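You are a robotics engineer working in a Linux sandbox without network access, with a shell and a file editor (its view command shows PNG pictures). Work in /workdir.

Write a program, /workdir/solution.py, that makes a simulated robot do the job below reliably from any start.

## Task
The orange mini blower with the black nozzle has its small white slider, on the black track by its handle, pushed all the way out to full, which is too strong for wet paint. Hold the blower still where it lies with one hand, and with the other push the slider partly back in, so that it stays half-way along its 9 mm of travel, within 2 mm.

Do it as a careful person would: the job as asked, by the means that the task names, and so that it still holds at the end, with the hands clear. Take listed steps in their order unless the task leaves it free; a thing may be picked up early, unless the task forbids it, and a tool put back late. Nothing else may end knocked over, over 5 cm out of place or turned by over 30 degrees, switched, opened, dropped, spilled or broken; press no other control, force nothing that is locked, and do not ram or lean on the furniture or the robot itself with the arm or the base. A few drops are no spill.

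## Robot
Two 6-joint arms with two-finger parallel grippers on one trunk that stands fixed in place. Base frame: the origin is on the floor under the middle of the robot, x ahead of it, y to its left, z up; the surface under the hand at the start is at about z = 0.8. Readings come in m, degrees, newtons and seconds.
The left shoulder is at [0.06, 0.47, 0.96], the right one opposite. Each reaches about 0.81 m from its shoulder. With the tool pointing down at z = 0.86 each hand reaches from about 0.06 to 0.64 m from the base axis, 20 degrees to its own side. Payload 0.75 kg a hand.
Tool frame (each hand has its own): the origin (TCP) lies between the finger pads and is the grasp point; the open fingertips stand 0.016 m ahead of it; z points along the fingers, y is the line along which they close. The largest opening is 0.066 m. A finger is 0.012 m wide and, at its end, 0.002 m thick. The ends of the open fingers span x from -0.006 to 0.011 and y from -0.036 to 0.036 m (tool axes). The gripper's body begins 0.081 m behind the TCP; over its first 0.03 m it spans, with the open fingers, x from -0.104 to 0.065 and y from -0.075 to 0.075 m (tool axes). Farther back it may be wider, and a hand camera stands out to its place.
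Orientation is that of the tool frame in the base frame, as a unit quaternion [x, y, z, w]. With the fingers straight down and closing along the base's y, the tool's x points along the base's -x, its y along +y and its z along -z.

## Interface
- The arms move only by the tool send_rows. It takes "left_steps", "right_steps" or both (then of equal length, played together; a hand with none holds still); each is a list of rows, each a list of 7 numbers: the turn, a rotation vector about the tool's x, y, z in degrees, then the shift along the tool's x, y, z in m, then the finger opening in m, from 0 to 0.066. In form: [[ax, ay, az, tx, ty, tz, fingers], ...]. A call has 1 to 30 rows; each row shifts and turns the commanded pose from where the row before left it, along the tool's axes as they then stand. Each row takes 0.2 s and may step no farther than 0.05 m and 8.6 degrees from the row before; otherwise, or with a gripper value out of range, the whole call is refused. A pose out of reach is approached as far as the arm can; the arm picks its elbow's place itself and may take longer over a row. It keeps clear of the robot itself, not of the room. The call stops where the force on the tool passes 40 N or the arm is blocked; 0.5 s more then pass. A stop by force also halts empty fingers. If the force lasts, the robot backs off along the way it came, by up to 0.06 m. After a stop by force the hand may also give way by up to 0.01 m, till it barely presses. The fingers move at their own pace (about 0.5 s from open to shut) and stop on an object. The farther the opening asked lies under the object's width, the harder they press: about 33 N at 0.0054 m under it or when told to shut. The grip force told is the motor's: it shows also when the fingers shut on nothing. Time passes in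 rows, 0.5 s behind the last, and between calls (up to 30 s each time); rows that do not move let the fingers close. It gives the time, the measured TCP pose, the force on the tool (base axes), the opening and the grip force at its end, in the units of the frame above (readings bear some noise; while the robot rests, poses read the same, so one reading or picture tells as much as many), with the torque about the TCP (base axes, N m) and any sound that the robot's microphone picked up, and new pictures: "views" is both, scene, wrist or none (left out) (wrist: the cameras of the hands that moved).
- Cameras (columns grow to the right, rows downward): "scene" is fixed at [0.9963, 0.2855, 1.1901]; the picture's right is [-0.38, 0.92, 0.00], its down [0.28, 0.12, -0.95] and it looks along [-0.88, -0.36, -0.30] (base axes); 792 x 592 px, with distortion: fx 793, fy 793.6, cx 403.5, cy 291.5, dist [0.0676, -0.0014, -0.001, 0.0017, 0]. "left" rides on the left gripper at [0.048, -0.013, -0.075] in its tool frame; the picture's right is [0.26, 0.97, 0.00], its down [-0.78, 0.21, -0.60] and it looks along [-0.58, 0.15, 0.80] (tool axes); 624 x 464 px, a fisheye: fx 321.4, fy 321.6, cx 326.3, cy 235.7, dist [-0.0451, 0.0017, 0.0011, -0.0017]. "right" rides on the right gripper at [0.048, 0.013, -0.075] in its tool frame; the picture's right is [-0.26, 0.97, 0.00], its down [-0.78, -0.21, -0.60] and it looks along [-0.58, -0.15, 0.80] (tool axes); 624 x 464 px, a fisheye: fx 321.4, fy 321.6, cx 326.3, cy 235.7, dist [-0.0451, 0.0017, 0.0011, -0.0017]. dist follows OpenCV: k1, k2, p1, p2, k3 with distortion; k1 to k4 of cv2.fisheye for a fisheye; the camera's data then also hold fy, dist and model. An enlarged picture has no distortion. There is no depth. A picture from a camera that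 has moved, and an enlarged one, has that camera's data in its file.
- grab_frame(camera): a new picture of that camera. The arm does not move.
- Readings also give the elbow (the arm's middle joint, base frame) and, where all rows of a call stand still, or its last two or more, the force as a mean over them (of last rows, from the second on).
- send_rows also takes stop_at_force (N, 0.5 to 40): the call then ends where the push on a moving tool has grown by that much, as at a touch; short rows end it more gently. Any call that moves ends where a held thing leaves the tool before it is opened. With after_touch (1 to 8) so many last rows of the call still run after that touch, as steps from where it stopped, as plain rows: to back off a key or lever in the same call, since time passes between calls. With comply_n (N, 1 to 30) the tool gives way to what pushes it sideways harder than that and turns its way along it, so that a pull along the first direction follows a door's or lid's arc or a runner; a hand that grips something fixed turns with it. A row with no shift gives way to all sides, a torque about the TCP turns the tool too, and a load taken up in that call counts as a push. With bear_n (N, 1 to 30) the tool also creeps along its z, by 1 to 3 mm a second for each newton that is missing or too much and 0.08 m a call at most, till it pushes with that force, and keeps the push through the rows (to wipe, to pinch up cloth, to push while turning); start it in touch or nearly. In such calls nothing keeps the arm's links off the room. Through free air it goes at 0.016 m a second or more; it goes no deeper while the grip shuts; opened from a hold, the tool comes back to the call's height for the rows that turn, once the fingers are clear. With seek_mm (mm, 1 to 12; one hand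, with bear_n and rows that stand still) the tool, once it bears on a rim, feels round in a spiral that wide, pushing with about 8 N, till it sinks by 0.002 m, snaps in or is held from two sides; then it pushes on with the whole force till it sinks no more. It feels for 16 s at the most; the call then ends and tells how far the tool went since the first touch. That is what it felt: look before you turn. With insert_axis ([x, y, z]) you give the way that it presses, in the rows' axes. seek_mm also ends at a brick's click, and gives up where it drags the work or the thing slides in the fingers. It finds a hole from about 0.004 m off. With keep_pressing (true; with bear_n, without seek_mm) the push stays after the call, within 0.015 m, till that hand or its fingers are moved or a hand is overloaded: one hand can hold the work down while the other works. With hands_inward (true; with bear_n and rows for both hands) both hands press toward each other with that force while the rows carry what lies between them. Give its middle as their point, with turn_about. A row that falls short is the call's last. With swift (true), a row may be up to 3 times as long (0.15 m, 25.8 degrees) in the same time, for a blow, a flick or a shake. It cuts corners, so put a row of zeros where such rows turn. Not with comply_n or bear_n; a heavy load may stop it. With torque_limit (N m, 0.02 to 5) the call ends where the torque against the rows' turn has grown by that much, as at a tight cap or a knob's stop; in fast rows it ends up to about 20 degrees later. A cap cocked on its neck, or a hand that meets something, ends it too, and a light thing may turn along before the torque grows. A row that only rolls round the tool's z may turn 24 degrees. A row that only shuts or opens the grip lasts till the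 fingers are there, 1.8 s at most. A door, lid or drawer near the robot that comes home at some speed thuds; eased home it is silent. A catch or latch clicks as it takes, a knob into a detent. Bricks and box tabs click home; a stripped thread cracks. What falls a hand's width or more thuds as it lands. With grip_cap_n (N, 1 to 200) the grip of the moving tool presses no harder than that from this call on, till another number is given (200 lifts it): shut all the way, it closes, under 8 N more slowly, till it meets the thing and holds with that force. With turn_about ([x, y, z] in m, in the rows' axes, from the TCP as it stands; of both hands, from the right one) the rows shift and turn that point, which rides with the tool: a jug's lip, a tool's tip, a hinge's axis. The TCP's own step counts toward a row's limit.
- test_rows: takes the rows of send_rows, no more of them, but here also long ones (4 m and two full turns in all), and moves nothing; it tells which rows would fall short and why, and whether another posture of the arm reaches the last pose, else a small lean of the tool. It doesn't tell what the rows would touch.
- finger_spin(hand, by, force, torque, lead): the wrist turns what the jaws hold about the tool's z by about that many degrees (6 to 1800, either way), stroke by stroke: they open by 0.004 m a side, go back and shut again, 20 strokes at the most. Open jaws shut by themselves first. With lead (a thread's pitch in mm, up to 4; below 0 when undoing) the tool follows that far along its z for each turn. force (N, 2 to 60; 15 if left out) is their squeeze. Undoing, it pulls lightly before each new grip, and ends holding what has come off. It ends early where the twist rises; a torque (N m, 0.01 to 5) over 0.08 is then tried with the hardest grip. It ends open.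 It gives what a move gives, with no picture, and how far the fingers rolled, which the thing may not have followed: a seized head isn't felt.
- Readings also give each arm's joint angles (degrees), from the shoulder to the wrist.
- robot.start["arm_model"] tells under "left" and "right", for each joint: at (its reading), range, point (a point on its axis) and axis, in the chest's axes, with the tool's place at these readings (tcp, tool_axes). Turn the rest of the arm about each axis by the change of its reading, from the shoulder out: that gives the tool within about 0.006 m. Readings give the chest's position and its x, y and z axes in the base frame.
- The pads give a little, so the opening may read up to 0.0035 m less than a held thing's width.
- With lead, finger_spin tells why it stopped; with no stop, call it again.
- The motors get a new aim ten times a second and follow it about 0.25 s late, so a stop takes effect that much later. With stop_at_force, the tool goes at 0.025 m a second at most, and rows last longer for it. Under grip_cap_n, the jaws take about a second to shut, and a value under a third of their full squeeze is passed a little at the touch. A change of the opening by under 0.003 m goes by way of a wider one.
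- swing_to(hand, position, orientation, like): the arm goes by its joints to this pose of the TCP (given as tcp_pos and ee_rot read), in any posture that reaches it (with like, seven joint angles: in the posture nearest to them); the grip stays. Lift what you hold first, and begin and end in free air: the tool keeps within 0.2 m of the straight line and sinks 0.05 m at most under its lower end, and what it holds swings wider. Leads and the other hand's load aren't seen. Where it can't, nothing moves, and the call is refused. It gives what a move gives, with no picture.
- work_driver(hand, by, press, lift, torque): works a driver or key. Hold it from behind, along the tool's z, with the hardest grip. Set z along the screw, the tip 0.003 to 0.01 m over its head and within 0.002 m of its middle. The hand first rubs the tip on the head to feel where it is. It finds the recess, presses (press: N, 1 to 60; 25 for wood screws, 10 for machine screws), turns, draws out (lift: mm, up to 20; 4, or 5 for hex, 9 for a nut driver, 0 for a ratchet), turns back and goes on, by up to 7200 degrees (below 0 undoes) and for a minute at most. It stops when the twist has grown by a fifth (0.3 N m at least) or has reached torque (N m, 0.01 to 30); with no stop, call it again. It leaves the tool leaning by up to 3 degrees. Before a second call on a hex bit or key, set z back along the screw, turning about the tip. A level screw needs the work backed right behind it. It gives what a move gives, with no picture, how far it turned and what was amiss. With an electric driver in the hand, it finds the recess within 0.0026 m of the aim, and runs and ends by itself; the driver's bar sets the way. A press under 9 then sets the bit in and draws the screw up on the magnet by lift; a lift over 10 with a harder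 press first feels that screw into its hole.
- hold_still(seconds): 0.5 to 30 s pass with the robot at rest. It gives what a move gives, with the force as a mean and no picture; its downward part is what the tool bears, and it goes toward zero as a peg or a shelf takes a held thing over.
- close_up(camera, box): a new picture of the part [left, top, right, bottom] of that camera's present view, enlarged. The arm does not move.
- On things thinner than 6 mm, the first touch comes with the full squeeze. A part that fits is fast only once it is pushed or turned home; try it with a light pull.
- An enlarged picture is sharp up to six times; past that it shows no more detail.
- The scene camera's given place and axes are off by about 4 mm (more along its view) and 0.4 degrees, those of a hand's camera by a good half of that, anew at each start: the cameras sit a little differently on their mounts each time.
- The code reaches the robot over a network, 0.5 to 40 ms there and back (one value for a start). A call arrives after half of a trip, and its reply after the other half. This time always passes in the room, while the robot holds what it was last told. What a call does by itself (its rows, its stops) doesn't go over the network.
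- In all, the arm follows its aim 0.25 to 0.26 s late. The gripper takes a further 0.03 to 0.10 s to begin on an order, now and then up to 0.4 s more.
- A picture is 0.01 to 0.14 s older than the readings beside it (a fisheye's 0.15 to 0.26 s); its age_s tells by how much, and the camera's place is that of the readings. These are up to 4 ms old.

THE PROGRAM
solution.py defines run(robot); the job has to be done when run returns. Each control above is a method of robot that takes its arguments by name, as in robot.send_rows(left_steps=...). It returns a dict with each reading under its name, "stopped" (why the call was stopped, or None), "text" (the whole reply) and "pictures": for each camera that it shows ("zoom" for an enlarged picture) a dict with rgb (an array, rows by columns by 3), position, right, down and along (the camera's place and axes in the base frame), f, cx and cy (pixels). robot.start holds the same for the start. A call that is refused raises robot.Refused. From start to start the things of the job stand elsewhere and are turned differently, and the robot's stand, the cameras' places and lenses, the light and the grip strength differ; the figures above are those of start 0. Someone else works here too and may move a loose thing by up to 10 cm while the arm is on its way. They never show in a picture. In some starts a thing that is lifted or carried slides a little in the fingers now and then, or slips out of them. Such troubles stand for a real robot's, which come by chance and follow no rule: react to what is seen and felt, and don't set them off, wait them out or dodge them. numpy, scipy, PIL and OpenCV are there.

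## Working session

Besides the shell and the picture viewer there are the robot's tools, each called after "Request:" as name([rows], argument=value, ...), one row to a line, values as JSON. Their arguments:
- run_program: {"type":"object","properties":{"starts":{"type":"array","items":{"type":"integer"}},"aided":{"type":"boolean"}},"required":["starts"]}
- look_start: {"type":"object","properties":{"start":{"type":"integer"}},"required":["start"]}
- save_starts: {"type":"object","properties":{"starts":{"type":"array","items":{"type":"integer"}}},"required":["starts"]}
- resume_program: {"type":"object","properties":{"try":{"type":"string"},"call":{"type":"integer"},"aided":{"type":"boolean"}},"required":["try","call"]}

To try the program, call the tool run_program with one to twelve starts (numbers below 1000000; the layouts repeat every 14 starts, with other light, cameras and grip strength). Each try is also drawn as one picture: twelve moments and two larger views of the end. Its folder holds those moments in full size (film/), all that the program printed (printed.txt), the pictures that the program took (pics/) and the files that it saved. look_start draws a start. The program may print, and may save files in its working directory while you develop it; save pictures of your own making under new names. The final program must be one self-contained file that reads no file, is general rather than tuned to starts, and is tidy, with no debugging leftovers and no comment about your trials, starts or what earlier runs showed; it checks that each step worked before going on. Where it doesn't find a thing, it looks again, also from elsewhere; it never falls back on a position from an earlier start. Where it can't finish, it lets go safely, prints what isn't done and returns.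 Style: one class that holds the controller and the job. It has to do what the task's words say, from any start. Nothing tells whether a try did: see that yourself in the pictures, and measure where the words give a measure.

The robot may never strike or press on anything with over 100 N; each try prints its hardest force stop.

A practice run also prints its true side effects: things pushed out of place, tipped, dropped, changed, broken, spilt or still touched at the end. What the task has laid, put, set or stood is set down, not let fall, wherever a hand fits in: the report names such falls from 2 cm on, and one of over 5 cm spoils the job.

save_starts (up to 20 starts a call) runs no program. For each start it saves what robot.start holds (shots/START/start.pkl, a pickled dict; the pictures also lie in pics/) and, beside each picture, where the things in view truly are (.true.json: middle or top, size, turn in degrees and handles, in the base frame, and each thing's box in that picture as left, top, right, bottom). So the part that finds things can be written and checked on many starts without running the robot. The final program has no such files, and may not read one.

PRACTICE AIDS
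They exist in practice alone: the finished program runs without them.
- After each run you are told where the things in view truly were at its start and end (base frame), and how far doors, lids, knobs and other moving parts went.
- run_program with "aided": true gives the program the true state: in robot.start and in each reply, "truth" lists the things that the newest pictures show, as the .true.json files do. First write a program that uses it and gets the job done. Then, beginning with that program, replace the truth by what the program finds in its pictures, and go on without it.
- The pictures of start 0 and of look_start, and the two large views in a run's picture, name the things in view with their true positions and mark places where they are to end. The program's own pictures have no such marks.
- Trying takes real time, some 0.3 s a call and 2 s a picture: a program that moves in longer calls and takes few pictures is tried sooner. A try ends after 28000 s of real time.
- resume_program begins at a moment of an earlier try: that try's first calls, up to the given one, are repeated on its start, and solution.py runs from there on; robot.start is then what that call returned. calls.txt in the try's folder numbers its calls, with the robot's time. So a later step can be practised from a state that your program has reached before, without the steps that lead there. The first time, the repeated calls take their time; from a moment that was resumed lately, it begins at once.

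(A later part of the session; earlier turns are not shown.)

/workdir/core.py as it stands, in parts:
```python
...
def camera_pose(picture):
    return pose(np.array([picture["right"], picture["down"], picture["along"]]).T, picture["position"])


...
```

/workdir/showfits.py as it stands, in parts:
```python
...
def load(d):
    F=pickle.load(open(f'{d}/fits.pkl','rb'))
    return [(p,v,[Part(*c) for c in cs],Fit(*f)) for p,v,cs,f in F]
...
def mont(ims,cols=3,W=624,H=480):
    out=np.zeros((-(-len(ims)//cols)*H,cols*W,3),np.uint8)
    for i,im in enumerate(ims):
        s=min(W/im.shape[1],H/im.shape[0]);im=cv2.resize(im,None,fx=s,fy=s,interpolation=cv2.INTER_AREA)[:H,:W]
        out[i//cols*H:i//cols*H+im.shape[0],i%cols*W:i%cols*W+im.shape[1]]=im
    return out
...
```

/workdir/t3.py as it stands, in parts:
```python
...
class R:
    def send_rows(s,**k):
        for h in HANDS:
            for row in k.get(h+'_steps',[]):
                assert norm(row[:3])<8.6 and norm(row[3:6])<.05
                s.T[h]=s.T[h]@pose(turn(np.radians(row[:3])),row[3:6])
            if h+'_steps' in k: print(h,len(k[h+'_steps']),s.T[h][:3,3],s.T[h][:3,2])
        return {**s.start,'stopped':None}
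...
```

View /workdir/v/fits.png

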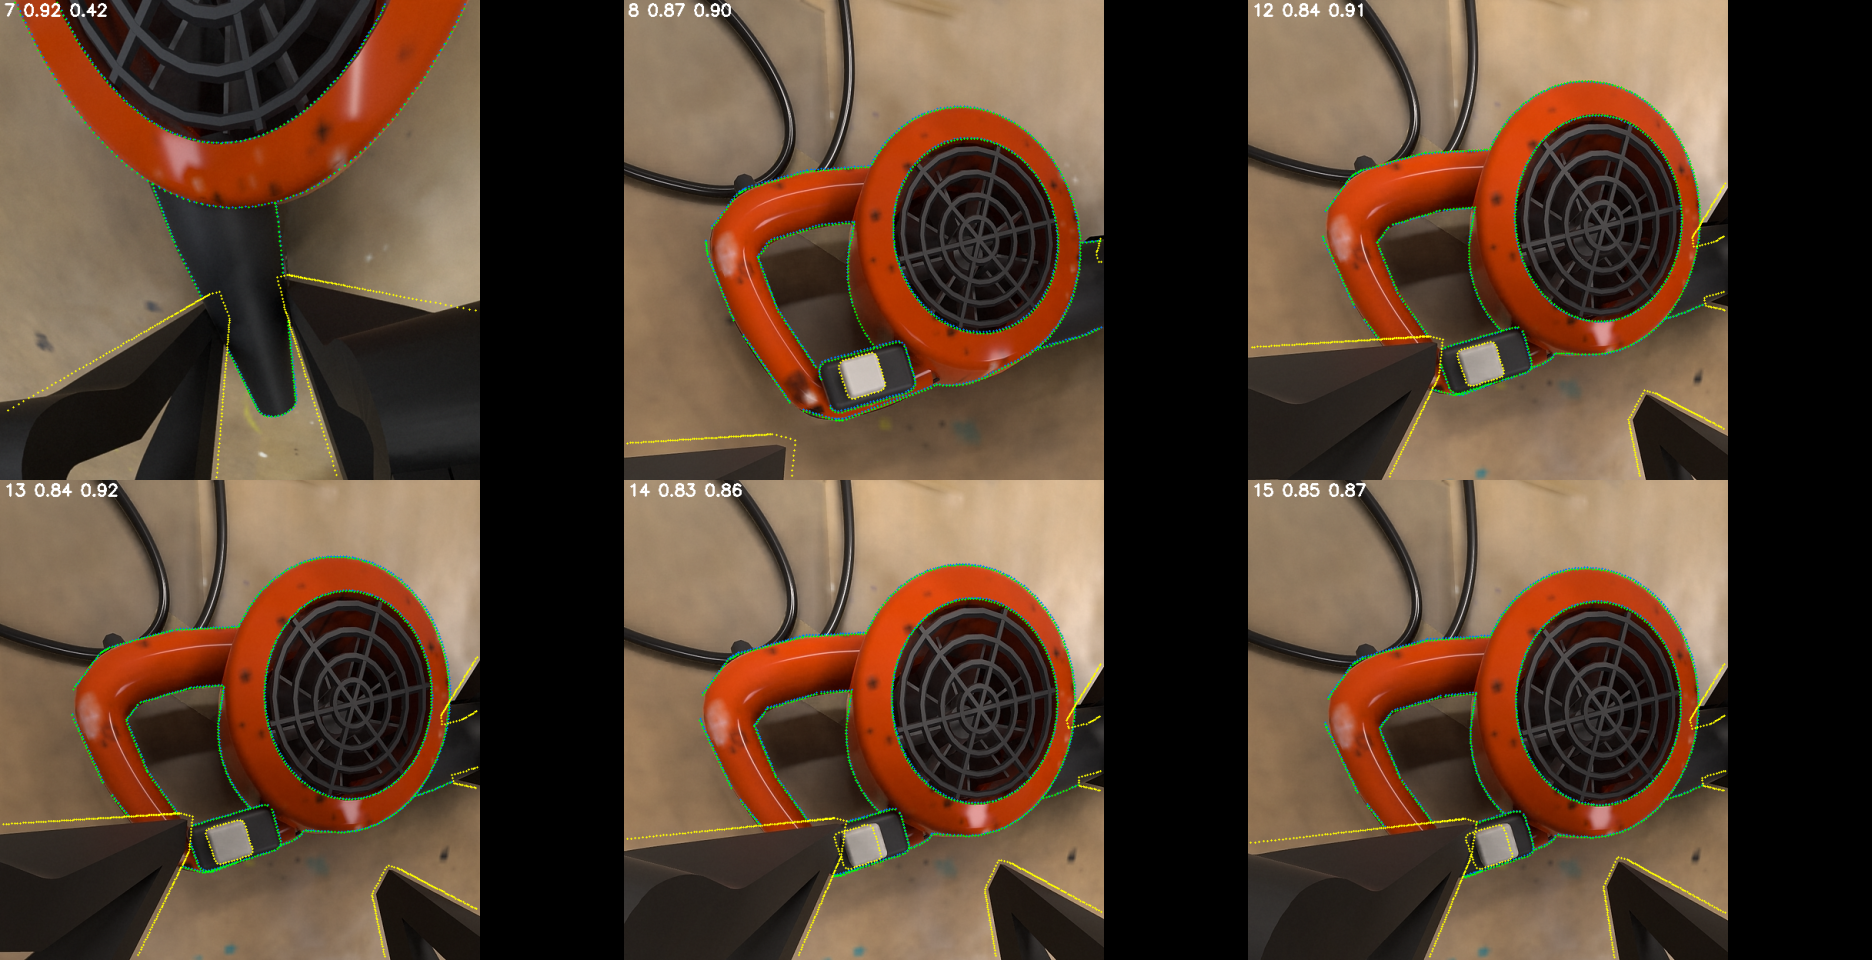

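Request:
run_program(starts=[0,2,3,4,5,6,7,8,9,10,11,13])

```text
start 0: the program ran to its end; ended at 57 s after 45 calls; force stops 0; side effects: none; picture: runs/007_start0/film.png
truly, at the start (base frame, m): mini blower middle [0.472, 0.013, 0.824], turned 79.0 degrees; blower switch middle [0.456, 0.075, 0.843], slid to 0.009 (shut 0.0, open 0.009); blower cord middle [0.513, 0.242, 0.808]; wet coaster middle [0.595, 0.255, 0.863], turned 110.0 degrees; yoghurt pot middle [0.595, 0.255, 0.83], turned 30.0 degrees; wet coaster middle [0.585, 0.385, 0.863], turned 70.0 degrees; yoghurt pot middle [0.557, -0.277, 0.83], turned 170.0 degrees; yoghurt pot middle [0.585, 0.385, 0.83], turned 30.0 degrees; mouth tube middle [0.621, 0.072, 0.811], turned -86.0 degrees; oval painting middle [0.622, -0.268, 0.863], turned -105.0 degrees; yoghurt pot middle [0.656, -0.166, 0.83], turned -70.0 degrees
truly, at the end (base frame, m): mini blower middle [0.473, 0.014, 0.824], turned 80.0 degrees; blower switch middle [0.456, 0.072, 0.843], slid to 0.0045 (shut 0.0, open 0.009); blower cord middle [0.513, 0.243, 0.808]; yoghurt pot middle [0.557, -0.277, 0.83], turned 170.0 degrees; wet coaster middle [0.595, 0.255, 0.863], turned 110.0 degrees; yoghurt pot middle [0.595, 0.255, 0.83], turned 30.0 degrees; wet coaster middle [0.585, 0.385, 0.863], turned 70.0 degrees; oval painting middle [0.622, -0.268, 0.863], turned -105.0 degrees; yoghurt pot middle [0.585, 0.385, 0.83], turned 30.0 degrees; yoghurt pot middle [0.656, -0.166, 0.83], turned -70.0 degrees; mouth tube middle [0.621, 0.072, 0.811], turned -86.0 degrees; spare paint cup middle [0.557, -0.539, 0.824], turned -90.0 degrees
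truly, parts that move: blower switch slides from 0 (shut) to 9 (open) mm: 9 at the start, 4.5 to 9 on the way, 4.5 at the end
The slider stands at 4.3 mm.

start 2: the program ran to its end; ended at 56 s after 44 calls; force stops 0; side effects: none; picture: runs/007_start2/film.png
truly, at the start (base frame, m): mini blower middle [0.424, -0.047, 0.824], turned 177.0 degrees; blower switch middle [0.365, -0.072, 0.844], slid to 0.009 (shut 0.0, open 0.009); blower cord middle [0.452, 0.224, 0.807]; yoghurt pot middle [0.557, -0.328, 0.83], turned 170.0 degrees; oval painting middle [0.622, -0.318, 0.863], turned -105.0 degrees; wet coaster middle [0.595, 0.205, 0.863], turned 110.0 degrees; yoghurt pot middle [0.656, -0.216, 0.83], turned -70.0 degrees; yoghurt pot middle [0.595, 0.205, 0.83], turned 30.0 degrees; mouth tube middle [0.621, 0.021, 0.811], turned -86.0 degrees
truly, at the end (base frame, m): mini blower middle [0.423, -0.048, 0.824], turned 176.0 degrees; blower switch middle [0.368, -0.071, 0.844], slid to 0.0049 (shut 0.0, open 0.009); blower cord middle [0.452, 0.224, 0.807]; yoghurt pot middle [0.557, -0.328, 0.83], turned 170.0 degrees; wet coaster middle [0.585, 0.335, 0.863], turned 70.0 degrees; wet coaster middle [0.595, 0.205, 0.863], turned 110.0 degrees; yoghurt pot middle [0.585, 0.335, 0.83], turned 30.0 degrees; yoghurt pot middle [0.595, 0.205, 0.83], turned 30.0 degrees; oval painting middle [0.622, -0.318, 0.863], turned -105.0 degrees; yoghurt pot middle [0.656, -0.216, 0.83], turned -70.0 degrees; yoghurt pot middle [0.64, -0.407, 0.83], turned 50.0 degrees; mouth tube middle [0.621, 0.021, 0.811], turned -86.0 degrees
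truly, parts that move: blower switch slides from 0 (shut) to 9 (open) mm: 9 at the start, 4.9 to 9 on the way, 4.9 at the end
The slider stands at 4.9 mm.

start 3: the program ran to its end; ended at 67 s after 54 calls; force stops 0; side effects: none; picture: runs/007_start3/film.png
truly, at the start (base frame, m): mini blower middle [0.45, -0.168, 0.824], turned 10.0 degrees; blower switch middle [0.503, -0.132, 0.843], slid to 0.009 (shut 0.0, open 0.009); yoghurt pot middle [0.557, -0.377, 0.83], turned 170.0 degrees; blower cord middle [0.506, 0.114, 0.809]; oval painting middle [0.622, -0.368, 0.863], turned -105.0 degrees; yoghurt pot middle [0.656, -0.266, 0.83], turned -70.0 degrees; wet coaster middle [0.595, 0.155, 0.863], turned 110.0 degrees; yoghurt pot middle [0.595, 0.155, 0.83], turned 30.0 degrees; mouth tube middle [0.621, -0.028, 0.811], turned -86.0 degrees; wet coaster middle [0.585, 0.285, 0.863], turned 70.0 degrees
truly, at the end (base frame, m): mini blower middle [0.451, -0.169, 0.824], turned 7.0 degrees; blower switch middle [0.501, -0.136, 0.843], slid to 0.0046 (shut 0.0, open 0.009); blower cord middle [0.506, 0.114, 0.809]; wet coaster middle [0.585, 0.285, 0.863], turned 70.0 degrees; yoghurt pot middle [0.585, 0.285, 0.83], turned 30.0 degrees; yoghurt pot middle [0.557, -0.377, 0.83], turned 170.0 degrees; wet coaster middle [0.595, 0.155, 0.863], turned 110.0 degrees; yoghurt pot middle [0.595, 0.155, 0.83], turned 30.0 degrees; blower plug middle [0.532, 0.49, 0.845], turned -90.0 degrees; oval painting middle [0.622, -0.368, 0.863], turned -105.0 degrees; yoghurt pot middle [0.656, -0.266, 0.83], turned -70.0 degrees; spinner plug middle [0.625, 0.49, 0.845], turned -90.0 degrees; mouth tube middle [0.621, -0.028, 0.811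], turned -86.0 degrees
truly, parts that move: blower switch slides from 0 (shut) to 9 (open) mm: 9 at the start, 4.6 to 9 on the way, 4.6 at the end
The slider stands at 4.9 mm.

start 4: the program ran to its end; ended at 64 s after 48 calls; force stops 0; side effects: none; picture: runs/007_start4/film.png
truly, at the start (base frame, m): mini blower middle [0.406, -0.127, 0.824], turned -21.0 degrees; blower switch middle [0.47, -0.122, 0.843], slid to 0.009 (shut 0.0, open 0.009); blower cord middle [0.498, 0.068, 0.807]; yoghurt pot middle [0.557, -0.428, 0.83], turned 170.0 degrees; oval painting middle [0.622, -0.418, 0.863], turned -105.0 degrees; wet coaster middle [0.595, 0.105, 0.863], turned 110.0 degrees; yoghurt pot middle [0.595, 0.105, 0.83], turned 30.0 degrees; yoghurt pot middle [0.656, -0.316, 0.83], turned -70.0 degrees; wet coaster middle [0.585, 0.235, 0.863], turned 70.0 degrees; yoghurt pot middle [0.585, 0.235, 0.83], turned 30.0 degrees; mouth tube middle [0.621, -0.079, 0.811], turned -86.0 degrees; spare paint cup middle [0.556, -0.689, 0.824], turned -90.0 degrees; yoghurt pot middle [0.822, -0.517, 0.83], turned 53.0 degrees
truly, at the end (base frame, m): mini blower middle [0.407, -0.128, 0.824], turned -20.0 degrees; blower switch middle [0.466, -0.121, 0.843], slid to 0.0046 (shut 0.0, open 0.009); blower cord middle [0.498, 0.068, 0.807]; wet coaster middle [0.595, 0.105, 0.863], turned 110.0 degrees; yoghurt pot middle [0.557, -0.428, 0.83], turned 170.0 degrees; yoghurt pot middle [0.595, 0.105, 0.83], turned 30.0 degrees; oval painting middle [0.622, -0.418, 0.863], turned -105.0 degrees; yoghurt pot middle [0.656, -0.316, 0.83], turned -70.0 degrees; mouth tube middle [0.621, -0.079, 0.811], turned -86.0 degrees
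truly, parts that move: blower switch slides from 0 (shut) to 9 (open) mm: 9 at the start, 4.6 to 9 on the way, 4.6 at the end
The slider stands at 4.5 mm.

start 5: the program ran to its end; ended at 60 s after 49 calls; force stops 0; side effects: none; picture: runs/007_start5/film.png
truly, at the start (base frame, m): mini blower middle [0.44, -0.101, 0.824], turned -126.0 degrees; blower switch middle [0.429, -0.164, 0.843], slid to 0.009 (shut 0.0, open 0.009); yoghurt pot middle [0.607, -0.377, 0.83], turned 170.0 degrees; blower cord middle [0.509, 0.111, 0.807]; oval painting middle [0.672, -0.368, 0.863], turned -105.0 degrees; yoghurt pot middle [0.706, -0.266, 0.83], turned -70.0 degrees; spare paint cup middle [0.607, -0.639, 0.824], turned -90.0 degrees; wet coaster middle [0.645, 0.155, 0.863], turned 110.0 degrees; yoghurt pot middle [0.645, 0.155, 0.83], turned 30.0 degrees; mouth tube middle [0.671, -0.028, 0.811], turned -86.0 degrees; cup of white paint middle [0.678, -0.636, 0.824], turned -50.0 degrees
truly, at the end (base frame, m): mini blower middle [0.44, -0.103, 0.824], turned -123.0 degrees; blower switch middle [0.433, -0.163, 0.843], slid to 0.0048 (shut 0.0, open 0.009); blower cord middle [0.509, 0.11, 0.807]; wet coaster middle [0.635, 0.285, 0.863], turned 70.0 degrees; yoghurt pot middle [0.635, 0.285, 0.83], turned 30.0 degrees; yoghurt pot middle [0.607, -0.377, 0.83], turned 170.0 degrees; wet coaster middle [0.645, 0.155, 0.863], turned 110.0 degrees; yoghurt pot middle [0.645, 0.155, 0.83], turned 30.0 degrees; blower plug middle [0.582, 0.49, 0.845], turned -90.0 degrees; oval painting middle [0.672, -0.368, 0.863], turned -105.0 degrees; yoghurt pot middle [0.706, -0.266, 0.83], turned -70.0 degrees
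truly, parts that move: blower switch slides from 0 (shut) to 9 (open) mm: 9 at the start, 4.8 to 9 on the way, 4.8 at the end
The slider stands at 4.5 mm.

start 6: the program ran to its end; ended at 56 s after 43 calls; force stops 0; side effects: none; picture: runs/007_start6/film.png
truly, at the start (base frame, m): mini blower middle [0.384, -0.076, 0.824], turned -94.0 degrees; blower switch middle [0.407, -0.136, 0.843], slid to 0.009 (shut 0.0, open 0.009); blower cord middle [0.498, 0.066, 0.807]; wet coaster middle [0.645, 0.105, 0.863], turned 110.0 degrees; yoghurt pot middle [0.645, 0.105, 0.83], turned 30.0 degrees; mouth tube middle [0.671, -0.079, 0.811], turned -86.0 degrees; wet coaster middle [0.635, 0.235, 0.863], turned 70.0 degrees; yoghurt pot middle [0.635, 0.235, 0.83], turned 30.0 degrees; yoghurt pot middle [0.607, -0.428, 0.83], turned 170.0 degrees
truly, at the end (base frame, m): mini blower middle [0.383, -0.078, 0.824], turned -93.0 degrees; blower switch middle [0.407, -0.133, 0.843], slid to 0.0046 (shut 0.0, open 0.009); blower cord middle [0.498, 0.066, 0.807]; wet coaster middle [0.635, 0.235, 0.863], turned 70.0 degrees; blower plug middle [0.582, 0.44, 0.845], turned -90.0 degrees; yoghurt pot middle [0.635, 0.235, 0.83], turned 30.0 degrees; yoghurt pot middle [0.607, -0.428, 0.83], turned 170.0 degrees; wet coaster middle [0.645, 0.105, 0.863], turned 110.0 degrees; yoghurt pot middle [0.645, 0.105, 0.83], turned 30.0 degrees; oval painting middle [0.672, -0.418, 0.863], turned -105.0 degrees; spinner plug middle [0.675, 0.44, 0.845], turned -90.0 degrees; yoghurt pot middle [0.706, -0.316, 0.83], turned -70.0 degrees; mouth tube middle [0.671, -0.079, 0.811], turned -86.0 degrees
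truly, parts that move: blower switch slides from 0 (shut) to 9 (open) mm: 9 at the start, 4.6 to 9 on the way, 4.6 at the end
The slider stands at 4.6 mm.

start 7: the program ran to its end; ended at 59 s after 47 calls; force stops 0; side effects: none; picture: runs/007_start7/film.png
truly, at the start (base frame, m): mini blower middle [0.441, -0.1, 0.824], turned 154.0 degrees; blower switch middle [0.377, -0.1, 0.843], slid to 0.009 (shut 0.0, open 0.009); yoghurt pot middle [0.557, -0.327, 0.83], turned 170.0 degrees; oval painting middle [0.622, -0.318, 0.863], turned -105.0 degrees; blower cord middle [0.473, 0.207, 0.807]; yoghurt pot middle [0.656, -0.216, 0.83], turned -70.0 degrees; wet coaster middle [0.595, 0.205, 0.863], turned 110.0 degrees; spare paint cup middle [0.557, -0.589, 0.824], turned -90.0 degrees; yoghurt pot middle [0.595, 0.205, 0.83], turned 30.0 degrees; cup of white paint middle [0.628, -0.586, 0.824], turned -50.0 degrees; mouth tube middle [0.621, 0.022, 0.811], turned -86.0 degrees; wet coaster middle [0.585, 0.335, 0.863], turned 70.0 degrees
truly, at the end (base frame, m): mini blower middle [0.446, -0.111, 0.824], turned 170.0 degrees; blower switch middle [0.389, -0.129, 0.843], slid to 0.0049 (shut 0.0, open 0.009); blower cord middle [0.471, 0.204, 0.807]; yoghurt pot middle [0.557, -0.327, 0.83], turned 170.0 degrees; wet coaster middle [0.595, 0.205, 0.863], turned 110.0 degrees; yoghurt pot middle [0.585, 0.335, 0.83], turned 30.0 degrees; yoghurt pot middle [0.595, 0.205, 0.83], turned 30.0 degrees; oval painting middle [0.622, -0.318, 0.863], turned -105.0 degrees; yoghurt pot middle [0.656, -0.216, 0.83], turned -70.0 degrees; mouth tube middle [0.621, 0.022, 0.811], turned -86.0 degrees
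truly, parts that move: blower switch slides from 0 (shut) to 9 (open) mm: 9 at the start, 4.9 to 9 on the way, 4.9 at the end
The slider stands at 4.9 mm.

start 8: the program ran to its end; ended at 67 s after 54 calls; force stops 0; side effects: none; picture: runs/007_start8/film.png
truly, at the start (base frame, m): mini blower middle [0.415, -0.103, 0.824], turned -37.0 degrees; blower switch middle [0.478, -0.116, 0.843], slid to 0.009 (shut 0.0, open 0.009); blower cord middle [0.528, 0.106, 0.807]; wet coaster middle [0.645, 0.155, 0.863], turned 110.0 degrees; yoghurt pot middle [0.645, 0.155, 0.83], turned 30.0 degrees; wet coaster middle [0.635, 0.285, 0.863], turned 70.0 degrees; mouth tube middle [0.671, -0.029, 0.811], turned -86.0 degrees; yoghurt pot middle [0.635, 0.285, 0.83], turned 30.0 degrees; yoghurt pot middle [0.607, -0.378, 0.83], turned 170.0 degrees; oval painting middle [0.672, -0.368, 0.863], turned -105.0 degrees
truly, at the end (base frame, m): mini blower middle [0.415, -0.103, 0.824], turned -37.0 degrees; blower switch middle [0.474, -0.114, 0.843], slid to 0.005 (shut 0.0, open 0.009); blower cord middle [0.528, 0.106, 0.807]; wet coaster middle [0.635, 0.285, 0.863], turned 70.0 degrees; yoghurt pot middle [0.607, -0.378, 0.83], turned 170.0 degrees; yoghurt pot middle [0.635, 0.285, 0.83], turned 30.0 degrees; wet coaster middle [0.645, 0.155, 0.863], turned 110.0 degrees; yoghurt pot middle [0.645, 0.155, 0.83], turned 30.0 degrees; blower plug middle [0.582, 0.49, 0.845], turned -90.0 degrees; oval painting middle [0.672, -0.368, 0.863], turned -105.0 degrees
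truly, parts that move: blower switch slides from 0 (shut) to 9 (open) mm: 9 at the start, 5 to 9 on the way, 5 at the end
The slider stands at 4.8 mm.

start 9: the program ran to its end; ended at 60 s after 47 calls; force stops 0; side effects: none; picture: runs/007_start9/film.png
truly, at the start (base frame, m): mini blower middle [0.437, -0.171, 0.824], turned 123.0 degrees; blower switch middle [0.383, -0.137, 0.843], slid to 0.009 (shut 0.0, open 0.009); yoghurt pot middle [0.557, -0.378, 0.83], turned 170.0 degrees; oval painting middle [0.622, -0.368, 0.863], turned -105.0 degrees; blower cord middle [0.492, 0.125, 0.806]; wet coaster middle [0.595, 0.155, 0.863], turned 110.0 degrees; yoghurt pot middle [0.656, -0.266, 0.83], turned -70.0 degrees; yoghurt pot middle [0.595, 0.155, 0.83], turned 30.0 degrees; mouth tube middle [0.621, -0.029, 0.811], turned -86.0 degrees; wet coaster middle [0.585, 0.285, 0.863], turned 70.0 degrees
truly, at the end (base frame, m): mini blower middle [0.437, -0.171, 0.824], turned 123.0 degrees; blower switch middle [0.385, -0.141, 0.843], slid to 0.0039 (shut 0.0, open 0.009); blower cord middle [0.492, 0.126, 0.806]; yoghurt pot middle [0.557, -0.378, 0.83], turned 170.0 degrees; yoghurt pot middle [0.585, 0.285, 0.83], turned 30.0 degrees; wet coaster middle [0.595, 0.155, 0.863], turned 110.0 degrees; yoghurt pot middle [0.595, 0.155, 0.83], turned 30.0 degrees; oval painting middle [0.622, -0.368, 0.863], turned -105.0 degrees; yoghurt pot middle [0.656, -0.266, 0.83], turned -70.0 degrees; mouth tube middle [0.621, -0.029, 0.811], turned -86.0 degrees
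truly, parts that move: blower switch slides from 0 (shut) to 9 (open) mm: 9 at the start, 3.9 to 9 on the way, 3.9 at the end
The slider stands at 3.8 mm.

start 10: the program ran to its end; ended at 63 s after 47 calls; force stops 0; side effects: none; picture: runs/007_start10/film.png
truly, at the start (base frame, m): mini blower middle [0.419, -0.009, 0.825], turned 34.0 degrees; blower switch middle [0.451, 0.046, 0.845], slid to 0.009 (shut 0.0, open 0.009); blower cord middle [0.502, 0.15, 0.807]; wet coaster middle [0.595, 0.155, 0.863], turned 110.0 degrees; wet coaster middle [0.585, 0.285, 0.863], turned 70.0 degrees; mouth tube middle [0.621, -0.029, 0.811], turned -86.0 degrees; yoghurt pot middle [0.595, 0.155, 0.83], turned 30.0 degrees; yoghurt pot middle [0.585, 0.285, 0.83], turned 30.0 degrees; yoghurt pot middle [0.557, -0.378, 0.83], turned 170.0 degrees; yoghurt pot middle [0.656, -0.266, 0.83], turned -70.0 degrees; oval painting middle [0.622, -0.368, 0.863], turned -105.0 degrees; blower plug middle [0.532, 0.49, 0.845], turned -90.0 degrees
truly, at the end (base frame, m): mini blower middle [0.419, -0.008, 0.825], turned 33.0 degrees; blower switch middle [0.448, 0.044, 0.845], slid to 0.0043 (shut 0.0, open 0.009); blower cord middle [0.502, 0.15, 0.807]; yoghurt pot middle [0.585, 0.285, 0.83], turned 30.0 degrees; wet coaster middle [0.595, 0.155, 0.863], turned 110.0 degrees; yoghurt pot middle [0.595, 0.155, 0.83], turned 30.0 degrees; blower plug middle [0.532, 0.49, 0.845], turned -90.0 degrees; oval painting middle [0.622, -0.368, 0.863], turned -105.0 degrees; yoghurt pot middle [0.656, -0.266, 0.83], turned -70.0 degrees; mouth tube middle [0.621, -0.029, 0.811], turned -86.0 degrees
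truly, parts that move: blower switch slides from 0 (shut) to 9 (open) mm: 9 at the start, 4.3 to 9 on the way, 4.3 at the end; spinner knob turns from 0 (shut) to 90 (open) degrees: 0 at the start, 0 to 0 on the way, 0 at the end
The slider stands at 4.2 mm.

start 11: the program ran to its end; ended at 62 s after 48 calls; force stops 0; side effects: none; picture: runs/007_start11/film.png
truly, at the start (base frame, m): mini blower middle [0.332, 0.024, 0.824], turned 54.0 degrees; blower switch middle [0.345, 0.087, 0.843], slid to 0.009 (shut 0.0, open 0.009); blower cord middle [0.47, 0.191, 0.806]; wet coaster middle [0.595, 0.205, 0.863], turned 110.0 degrees; wet coaster middle [0.585, 0.335, 0.863], turned 70.0 degrees; yoghurt pot middle [0.595, 0.205, 0.83], turned 30.0 degrees; yoghurt pot middle [0.585, 0.335, 0.83], turned 30.0 degrees; yoghurt pot middle [0.557, -0.328, 0.83], turned 170.0 degrees; mouth tube middle [0.621, 0.021, 0.811], turned -86.0 degrees
truly, at the end (base frame, m): mini blower middle [0.33, 0.023, 0.824], turned 65.0 degrees; blower switch middle [0.328, 0.083, 0.843], slid to 0.005 (shut 0.0, open 0.009); blower cord middle [0.469, 0.193, 0.806]; yoghurt pot middle [0.557, -0.328, 0.83], turned 170.0 degrees; wet coaster middle [0.585, 0.335, 0.863], turned 70.0 degrees; yoghurt pot middle [0.585, 0.335, 0.83], turned 30.0 degrees; yoghurt pot middle [0.595, 0.205, 0.83], turned 30.0 degrees; oval painting middle [0.622, -0.318, 0.863], turned -105.0 degrees; yoghurt pot middle [0.656, -0.216, 0.83], turned -70.0 degrees; mouth tube middle [0.621, 0.021, 0.811], turned -86.0 degrees
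truly, parts that move: blower switch slides from 0 (shut) to 9 (open) mm: 9 at the start, 5 to 9 on the way, 5 at the end
The slider stands at 4.9 mm.

start 13: the program ran to its end; ended at 52 s after 37 calls; force stops 0; side effects: none; picture: runs/007_start13/film.png
truly, at the start (base frame, m): mini blower middle [0.377, -0.136, 0.824], turned -156.0 degrees; blower switch middle [0.335, -0.184, 0.843], slid to 0.009 (shut 0.0, open 0.009); blower cord middle [0.45, 0.066, 0.807]; yoghurt pot middle [0.557, -0.428, 0.83], turned 170.0 degrees; wet coaster middle [0.595, 0.105, 0.863], turned 110.0 degrees; yoghurt pot middle [0.595, 0.105, 0.83], turned 30.0 degrees; oval painting middle [0.622, -0.418, 0.863], turned -105.0 degrees; mouth tube middle [0.621, -0.079, 0.811], turned -86.0 degrees; wet coaster middle [0.585, 0.235, 0.863], turned 70.0 degrees; yoghurt pot middle [0.585, 0.235, 0.83], turned 30.0 degrees; yoghurt pot middle [0.656, -0.316, 0.83], turned -70.0 degrees
truly, at the end (base frame, m): mini blower middle [0.375, -0.138, 0.824], turned -156.0 degrees; blower switch middle [0.333, -0.186, 0.843], slid to 0.009 (shut 0.0, open 0.009); blower cord middle [0.449, 0.066, 0.807]; wet coaster middle [0.595, 0.105, 0.863], turned 110.0 degrees; yoghurt pot middle [0.557, -0.428, 0.83], turned 170.0 degrees; yoghurt pot middle [0.595, 0.105, 0.83], turned 30.0 degrees; oval painting middle [0.622, -0.418, 0.863], turned -105.0 degrees; yoghurt pot middle [0.656, -0.316, 0.83], turned -70.0 degrees; mouth tube middle [0.621, -0.079, 0.811], turned -86.0 degrees
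truly, parts that move: blower switch slides from 0 (shut) to 9 (open) mm: 9 at the start, 9 to 9 on the way, 9 at the end
the blower isn't where the left hand last saw it
The slider stands at 9.0 mm.
```

```bash
cd /workdir && for s in 7 11 13; do echo == $s; cat runs/007_start$s/log.txt; done
```

```text
== 7
plan hold right x-86 roll8 g50 skew-20 rise16 tilts [18, 35]
cal right 1.0 [-3.7 -0.5  3.2]
 10.4 #1 r miss [-46.  -10.7 107.4] ang 1.6 jump 1.1 q 0.93 0.86 s 9.00 g [66. 66.] 0.0
plan hold right x-86 roll8 g50 skew-20 rise16 tilts [18, 35]
 13.7 #2 r miss [-3.1 -3.7 47.9] ang 0.4 jump 1.1 q 0.88 0.46 s 9.00 g [49.6 49.9] 0.1
 15.4 #3 r miss [-1.6  5.  20.1] ang 0.8 jump 1.0 q 0.83 0.38 s 9.00 g [49.6 49.9] 0.0
 16.8 #4 r miss [-0.2  0.2  7.8] ang 0.1 jump 0.4 q 0.77 0.36 s 9.00 g [49.6 49.9] 0.1
 18.4 #5 r miss [-0.1  1.   0.5] ang 0.3 jump 0.1 q 0.74 0.33 s 9.00 g [49.6 49.9] 0.0
 22.4 #6 r miss [ 0.3 -0.7 -0.9] ang 2.0 jump 2.1 q 0.70 0.27 s 9.00 g [ 0.  21.8] 14.4
cal left 0.0 [0. 0. 0.]
cal left 0.0 [0. 0. 0.]
 30.3 #7 l miss [-30.7  80.2 -85.1] ang 4.7 jump 1.7 q 0.82 0.71 s 8.95 g [66. 66.] 0.2
plan hold right x-86 roll8 g50 skew-20 rise16 tilts [17, 35]
 33.3 #8 l miss [-17.2  22.8 -46.9] ang 0.2 jump 2.8 q 0.79 0.80 s 8.99 g [66. 66.] 0.0
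 35.1 #9 l miss [ -5.5   9.6 -21. ] ang 0.5 jump 0.8 q 0.77 0.76 s 8.94 g [66. 66.] 0.1
 36.5 #10 l miss [-3.3  4.2 -7.6] ang 0.3 jump 0.6 q 0.72 0.74 s 8.97 g [66. 66.] 0.0
 38.1 #11 l miss [-0.2  0.3 -1.4] ang 0.6 jump 0.1 q 0.72 0.73 s 8.98 g [66. 66.] 0.0
 39.2 #12 l miss [-0.   0.1  0.6] ang 0.6 jump 0.2 q 0.72 0.73 s 8.97 g [66. 66.] 0.0
 40.4 #13 l miss [-0.9 -0.8  0.2] ang 0.7 jump 0.3 q 0.71 0.72 s 8.35 g [53.6 53.9] 0.0
 41.4 #14 l miss [-2.2 -0.8 -0.8] ang 0.8 jump 0.2 q 0.74 0.74 s 6.68 g [50.  49.9] 0.0
 42.9 #15 l miss [-4.  -0.3 -1.2] ang 0.9 jump 0.2 q 0.73 0.73 s 4.86 g [46.4 46. ] 0.0
== 11
plan hold right x-73 roll16 g52 skew-20 rise16 tilts [22, 29]
cal right 0.0 [0. 0. 0.]
cal right 0.0 [0. 0. 0.]
 17.5 #1 r miss [-48.6   0.4  97.4] ang 4.1 jump 0.8 q 0.84 0.87 s 9.00 g [66. 66.] 0.1
plan hold right x-74 roll16 g52 skew-10 rise16 tilts [29, 29]
 20.9 #2 r miss [-0.9 -4.9 49.7] ang 1.0 jump 3.7 q 0.82 0.47 s 9.00 g [52.4 52.1] 0.0
 22.7 #3 r miss [-6.3 -2.4 23.2] ang 0.2 jump 0.6 q 0.81 0.48 s 9.00 g [52.4 52.1] 0.0
 24.3 #4 r miss [ 2.5 -1.3  7.6] ang 0.4 jump 0.6 q 0.80 0.44 s 9.00 g [52.4 52.1] 0.0
 26.0 #5 r miss [-2.1  0.5  2.3] ang 0.6 jump 0.4 q 0.81 0.47 s 9.00 g [52.4 52.1] 0.1
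 27.2 #6 r miss [ 2.6 -0.2 -0.9] ang 0.3 jump 0.5 q 0.79 0.43 s 9.00 g [52.4 52.1] 0.0
 30.7 #7 r miss [ 3.5  2.3 -1.5] ang 1.2 jump 2.5 q 0.78 0.38 s 9.00 g [ 0.  23.5] 13.9
cal left 0.99 [-2.1 -0.2  3.7]
 35.8 #8 l miss [ -33.6   35.1 -101.9] ang 3.3 jump 1.9 q 0.88 0.72 s 8.97 g [66. 66.] 0.1
plan hold right x-77 roll16 g52 skew-10 rise16 tilts [29, 29]
 38.5 #9 l miss [-13.   15.1 -45.2] ang 0.5 jump 1.6 q 0.88 0.71 s 8.96 g [66. 66.] 0.1
 40.1 #10 l miss [ -5.3   8.9 -23.1] ang 0.3 jump 0.9 q 0.89 0.67 s 8.96 g [66. 66.] 0.0
 41.6 #11 l miss [-1.9  1.8 -7.2] ang 0.3 jump 0.2 q 0.87 0.63 s 8.91 g [66. 66.] 0.1
 43.0 #12 l miss [-1.1 -0.3  0.8] ang 0.2 jump 0.5 q 0.86 0.62 s 8.82 g [66. 66.] 0.1
 44.2 #13 l miss [-2.5 -1.1  0.2] ang 0.3 jump 0.4 q 0.87 0.53 s 7.57 g [51.9 52.1] 0.1
 45.2 #14 l miss [-4.4 -0.6 -0.5] ang 0.2 jump 0.1 q 0.87 0.50 s 5.77 g [48.5 48. ] 0.0
 46.5 #15 l miss [-5.3 -0.3 -0.8] ang 0.2 jump 0.2 q 0.87 0.49 s 4.88 g [45.8 46.1] 0.0
== 13
plan hold right x-85 roll8 g50 skew-20 rise16 tilts [11, 50]
cal right 0.67 [ 0.8  1.2 -0.6]
cal right 0.99 [ 0.   0.  -0.1]
 10.6 #1 r miss [-58.4  -6.1  97.4] ang 2.0 jump 0.7 q 0.91 0.90 s 9.00 g [66. 66.] 0.0
plan hold right x-85 roll8 g50 skew-20 rise16 tilts [11, 50]
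 14.2 #2 r miss [-2.6 -3.1 48.8] ang 0.9 jump 0.4 q 0.85 0.39 s 9.00 g [49.6 50. ] 0.1
 16.0 #3 r miss [-0.5  1.9 21. ] ang 0.5 jump 1.1 q 0.81 0.33 s 9.00 g [49.6 50. ] 0.0
 17.5 #4 r miss [-1.1  0.1  7.5] ang 0.3 jump 0.4 q 0.80 0.33 s 9.00 g [49.6 50. ] 0.1
 19.2 #5 r miss [0.3 0.6 1.4] ang 0.2 jump 0.4 q 0.77 0.30 s 9.00 g [49.6 50. ] 0.0
 22.9 #6 r miss [ 0.1 -0.3  0.1] ang 0.8 jump 0.8 q 0.77 0.26 s 9.00 g [ 0.  21.6] 11.8
cal left 0.96 [ 1.5 -1.4  0.2]
 28.4 #7 l miss [-46.8 104.1 -57.1] ang 4.8 jump 2.1 q 0.81 0.55 s 9.00 g [66. 66.] 0.0
plan hold right x-85 roll8 g50 skew-20 rise16 tilts [11, 57]
 32.1 #8 l miss [-17.8  39.3 -37.7] ang 0.9 jump 3.4 q 0.66 0.61 s 9.00 g [66. 66.] 0.1
 34.0 #9 l miss [ -7.6  17.  -17.4] ang 0.5 jump 1.1 q 0.62 0.58 s 9.00 g [66. 66.] 0.0
LOOKFAIL 10 (np.float64(0.5443234836702955), np.float64(0.525))
```

View /workdir/runs/007_start7/film.png

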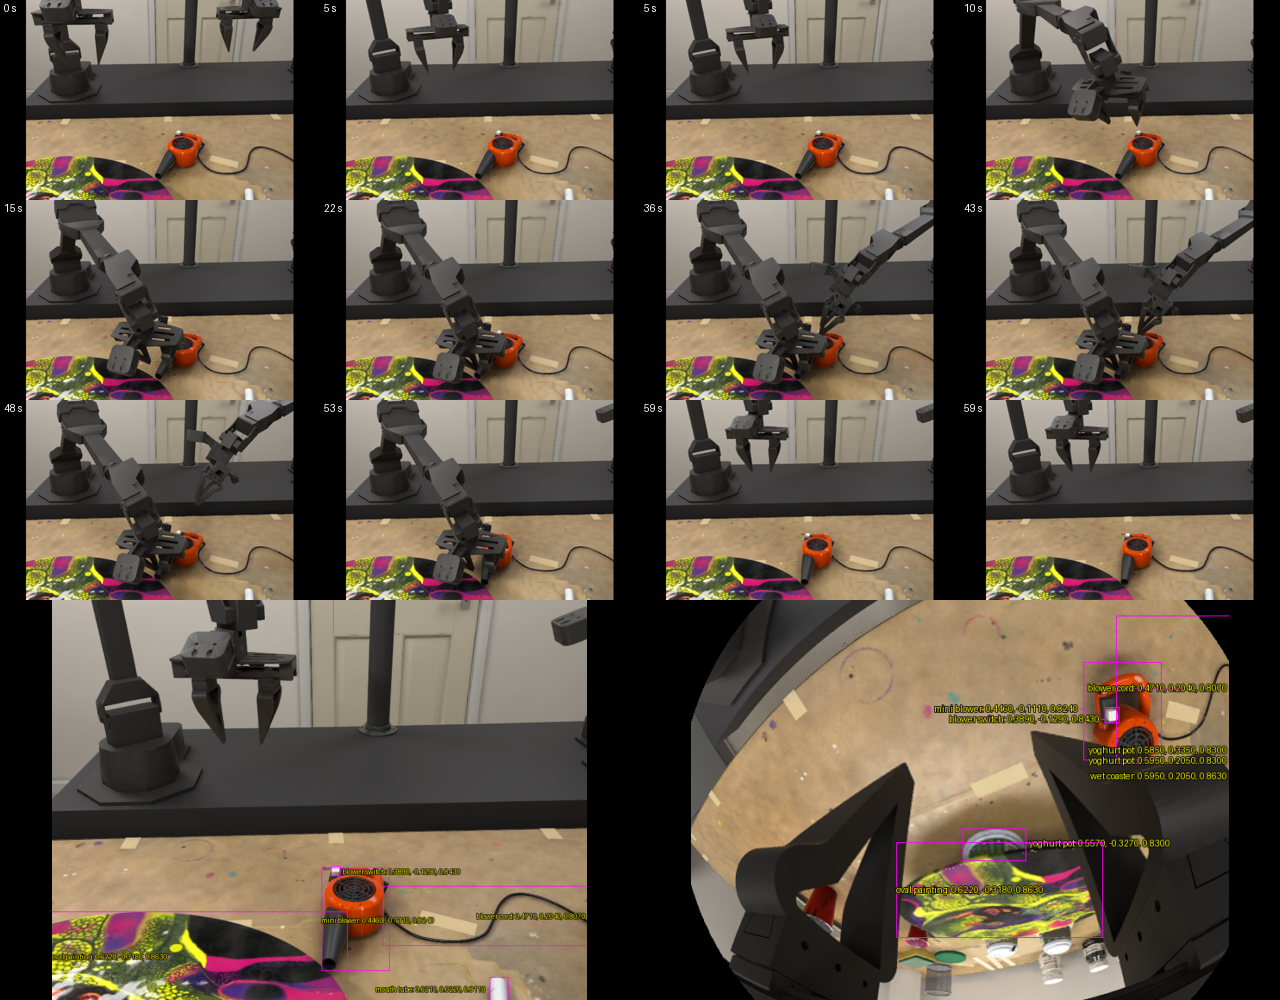

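```bash
cd /workdir && cat > track.py <<'E'
import sys
from showfits import *
for d in sys.argv[1:]:
    print(d)
    for i,(p,v,cs,f) in enumerate(load(d)):
        W=camera_pose(p)@f.pose
        print(i,np.round(W[:3,3]*1000,1),np.round(Rotation.from_matrix(W[:3,:3]).as_euler('ZYX',degrees=True),1),np.round(np.array(p['position'])*1000,1))
E
python3 track.py runs/007_start7 runs/007_start11; ls runs/007_start7/film; python3 -c "
import cv2,glob,numpy as np
from showfits import mont
f=sorted(glob.glob('runs/007_start7/film/*'))
ims=[cv2.imread(x) for x in f]
print(ims[0].shape)
cv2.imwrite('v/a.png',mont([cv2.resize(im[int(im.shape[0]*.5):,int(im.shape[1]*.3):int(im.shape[1]*.8)],None,fx=2,fy=2) for im in [ims[i] for i in (3,5,6,8,9,10)]],3,520,390))"
```

```text
runs/007_start7
0 [438.4 -94.5 805.6] [ 1.546e+02  1.000e-01 -2.000e-01] [ 989.8 -161.7 1241.8]
1 [431.5 -97.9 798.4] [154.6  -0.5   1.2] [ 460.8 -138.  1034.4]
2 [431.9 -97.4 797.4] [1.547e+02 1.000e-01 1.000e+00] [ 488.1 -143.8  965.3]
3 [432.  -96.4 797.2] [1.547e+02 1.000e-01 1.000e+00] [ 480.7 -144.   937.2]
4 [432.2 -96.4 797.6] [1.548e+02 1.000e-01 1.100e+00] [ 480.5 -137.7  925.8]
5 [432.2 -96.  797.6] [154.7   0.2   1. ] [ 478.4 -136.6  918.9]
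6 [432.6 -95.5 797.7] [ 1.53e+02 -1.00e-01  9.00e-01] [ 478.2 -136.6  917.3]
7 [433.8 -94.7 802.6] [150.6   1.2  -2.5] [380.6  58.3 978.5]
8 [433.9 -96.6 804.6] [150.6   1.1  -2.2] [374.4   5.5 946.7]
9 [432.7 -97.  804.9] [150.5   0.9  -2.2] [379.7  -7.6 924.3]
10 [432.1 -97.  804.7] [150.4   0.8  -2.2] [379.7 -12.6 911.7]
11 [431.8 -97.1 805. ] [150.4   0.5  -2.2] [381.  -16.6 907. ]
12 [431.8 -97.  805. ] [150.4   0.5  -2.2] [381.2 -16.7 905.1]
13 [431.7 -97.1 805. ] [150.4   0.3  -2.2] [380.7 -17.5 905. ]
14 [431.8 -96.7 804.9] [150.4   0.2  -2.2] [380.9 -17.7 905.5]
15 [431.7 -96.6 805. ] [ 1.504e+02  1.000e-01 -2.200e+00] [380.9 -17.8 905.5]
runs/007_start11
0 [341.8  36.9 799.9] [54.  -0.4 -0.1] [ 903.8  235.6 1170.7]
1 [342.6  32.4 802.8] [57.1  1.1 -1.4] [ 278.    40.2 1023.1]
2 [339.9  34.1 802.4] [57.1  1.  -1.8] [262.3  -6.1 965.6]
3 [340.5  34.8 802.8] [57.2  0.5 -1.8] [272.5   2.3 943.4]
4 [339.9  35.  802.4] [57.1  0.8 -1.8] [ 2.746e+02 -5.000e-01  9.260e+02]
5 [340.2  35.  802.7] [57.1  0.7 -1.8] [277.6   4.3 922.8]
6 [339.8  35.2 802.5] [57.2  0.6 -1.7] [277.7   1.1 918.2]
7 [341.2  35.2 802.5] [58.4  0.6 -1.9] [2.777e+02 8.000e-01 9.165e+02]
8 [343.8  25.5 795.6] [57.3 -0.9 -1.2] [ 378.6   90.4 1044. ]
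9 [342.8  27.1 796.1] [57.3 -1.1 -1. ] [352.2  83.3 993.4]
10 [342.6  27.7 795.9] [57.4 -1.2 -1.1] [343.2  80.1 973.1]
11 [342.6  27.9 796.1] [57.4 -1.2 -1.1] [336.1  80.5 958.1]
12 [342.4  28.1 796.1] [57.5 -1.3 -1. ] [333.8  81.  950.4]
13 [342.4  28.5 796.5] [57.5 -1.4 -1. ] [333.1  81.5 951.1]
14 [342.3  28.5 796.5] [57.5 -1.5 -0.9] [333.1  81.4 951.3]
15 [342.4  28.6 796.6] [57.5 -1.6 -0.9] [333.1  81.4 951.6]
00_0s.png
01_5s.png
02_5s.png
03_10s.png
04_15s.png
05_22s.png
06_36s.png
07_43s.png
08_48s.png
09_53s.png
10_59s.png
11_59s.png
(400, 640, 3)
```

View /workdir/v/a.png

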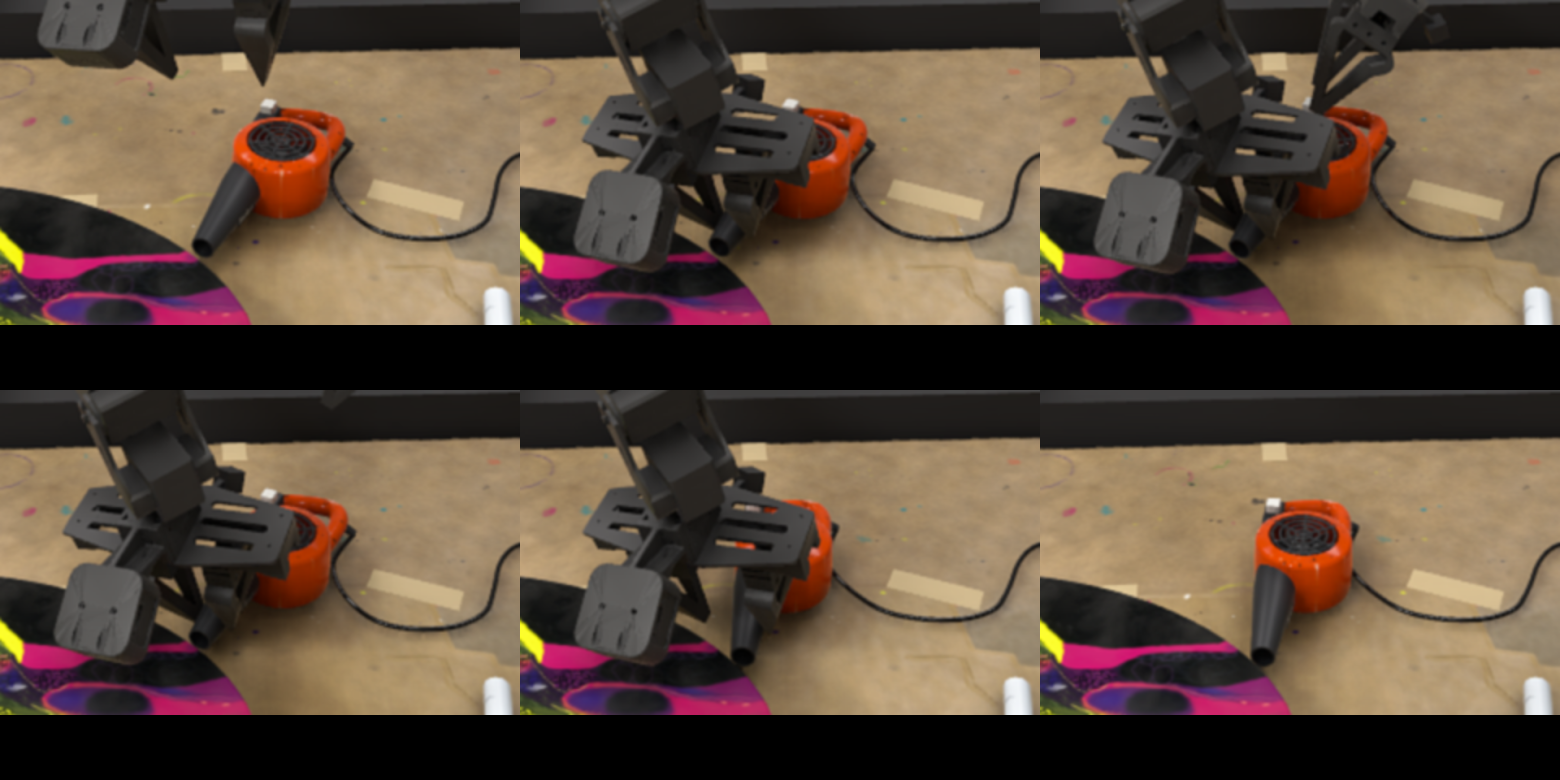

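```bash
cd /workdir && tail -12 runs/007_start7/calls.txt; cat > solution.py <<'E'
import numpy as np
def show(tag,r):
    t=[x for x in r.get('truth',[]) if 'mini' in str(x.get('name',x))]
    print(tag,r['time_s'],r['right_tcp_pos'],r['right_opening'],r['right_finger_force'],r['right_force'],r['stopped'],[(x.get('middle'),x.get('turn',x.get('turned'))) for x in t][:1])
def run(robot):
    r=robot.send_rows(right_steps=[[0]*7],views='wrist'); print(r['truth'][:1]); show('hold',r)
    for o in (.0215,.0245,.0275,.031,.035,.042,.05):
        show(o,robot.send_rows(right_steps=[[0]*6+[o]]*2,views='wrist'))
E
```

```text
36 40.4 s send_rows
37 40.4 s close_up
38 41.4 s send_rows
39 41.4 s close_up
40 42.9 s send_rows
41 42.9 s close_up
42 44.5 s send_rows
43 48.0 s send_rows
44 51.5 s send_rows
45 53.0 s send_rows
46 56.6 s send_rows
47 59.5 s send_rows
```

Request:
resume_program(try="runs/007_start7", call=44, aided=true)

```text
start 7: the program ran to its end; ended at 62 s after 8 calls; force stops 0; side effects: none; picture: runs/008_start7/film.png
truly, at the start (base frame, m): mini blower middle [0.441, -0.1, 0.824], turned 154.0 degrees; blower switch middle [0.377, -0.1, 0.843], slid to 0.009 (shut 0.0, open 0.009); yoghurt pot middle [0.557, -0.327, 0.83], turned 170.0 degrees; oval painting middle [0.622, -0.318, 0.863], turned -105.0 degrees; blower cord middle [0.473, 0.207, 0.807]; yoghurt pot middle [0.656, -0.216, 0.83], turned -70.0 degrees; wet coaster middle [0.595, 0.205, 0.863], turned 110.0 degrees; spare paint cup middle [0.557, -0.589, 0.824], turned -90.0 degrees; yoghurt pot middle [0.595, 0.205, 0.83], turned 30.0 degrees; cup of white paint middle [0.628, -0.586, 0.824], turned -50.0 degrees; mouth tube middle [0.621, 0.022, 0.811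], turned -86.0 degrees; wet coaster middle [0.585, 0.335, 0.863], turned 70.0 degrees
truly, at the end (base frame, m): mini blower middle [0.439, -0.099, 0.824], turned 152.0 degrees; blower switch middle [0.379, -0.098, 0.843], slid to 0.0049 (shut 0.0, open 0.009); yoghurt pot middle [0.656, -0.216, 0.83], turned -70.0 degrees; yoghurt pot middle [0.557, -0.327, 0.83], turned 170.0 degrees; mouth tube middle [0.621, 0.022, 0.811], turned -86.0 degrees; oval painting middle [0.622, -0.318, 0.863], turned -105.0 degrees; blower cord middle [0.473, 0.207, 0.807]; blow pipe middle [0.81, 0.018, 0.81], turned -86.0 degrees; wet coaster middle [0.585, 0.335, 0.863], turned 70.0 degrees; wet coaster middle [0.595, 0.205, 0.863], turned 110.0 degrees; yoghurt pot middle [0.585, 0.335, 0.83], turned 30.0 degrees; yoghurt pot middle [0.595, 0.205, 0.83], turned 30.0 degrees; blower plug middle [0.532, 0.54, 0.845], turned -90.0 degrees; yoghurt pot middle [0.891, -0.303, 0.83], turned 116.0 degrees
truly, parts that move: blower switch slides from 0 (shut) to 9 (open) mm: 9 at the start, 4.9 to 9 on the way, 4.9 at the end
[{'name': 'mini blower', 'centre': [0.441, -0.1, 0.825], 'size': [0.192, 0.078, 0.048], 'yaw': 153.0, 'tilt': 3, 'foot_top_z': [0.796, 0.854]}]
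hold 52.2 [0.499, -0.1496, 0.8279] 0.0218 14.4 [-1.1, -1.7, 2.9] None [(None, None)]
0.0215 53.7 [0.4989, -0.1495, 0.8278] 0.0231 0.1 [-7.3, -4.8, 1.9] None [(None, None)]
0.0245 55.0 [0.4988, -0.1495, 0.828] 0.0249 0.1 [9.1, 4.5, 1.3] None [(None, None)]
0.0275 56.4 [0.4988, -0.1495, 0.8281] 0.0277 0.0 [9.7, 5.8, 1.6] None [(None, None)]
0.031 57.7 [0.4989, -0.1495, 0.828] 0.0308 0.1 [8.5, 4.0, 1.0] None [(None, None)]
0.035 59.2 [0.499, -0.1494, 0.8279] 0.0348 0.1 [8.0, 3.3, 0.4] None [(None, None)]
0.042 60.8 [0.4991, -0.1494, 0.8277] 0.0418 0.0 [7.9, 3.8, 0.8] None [(None, None)]
0.05 62.3 [0.4992, -0.1494, 0.8276] 0.0497 0.0 [7.5, 3.5, 0.8] None [(None, None)]
```

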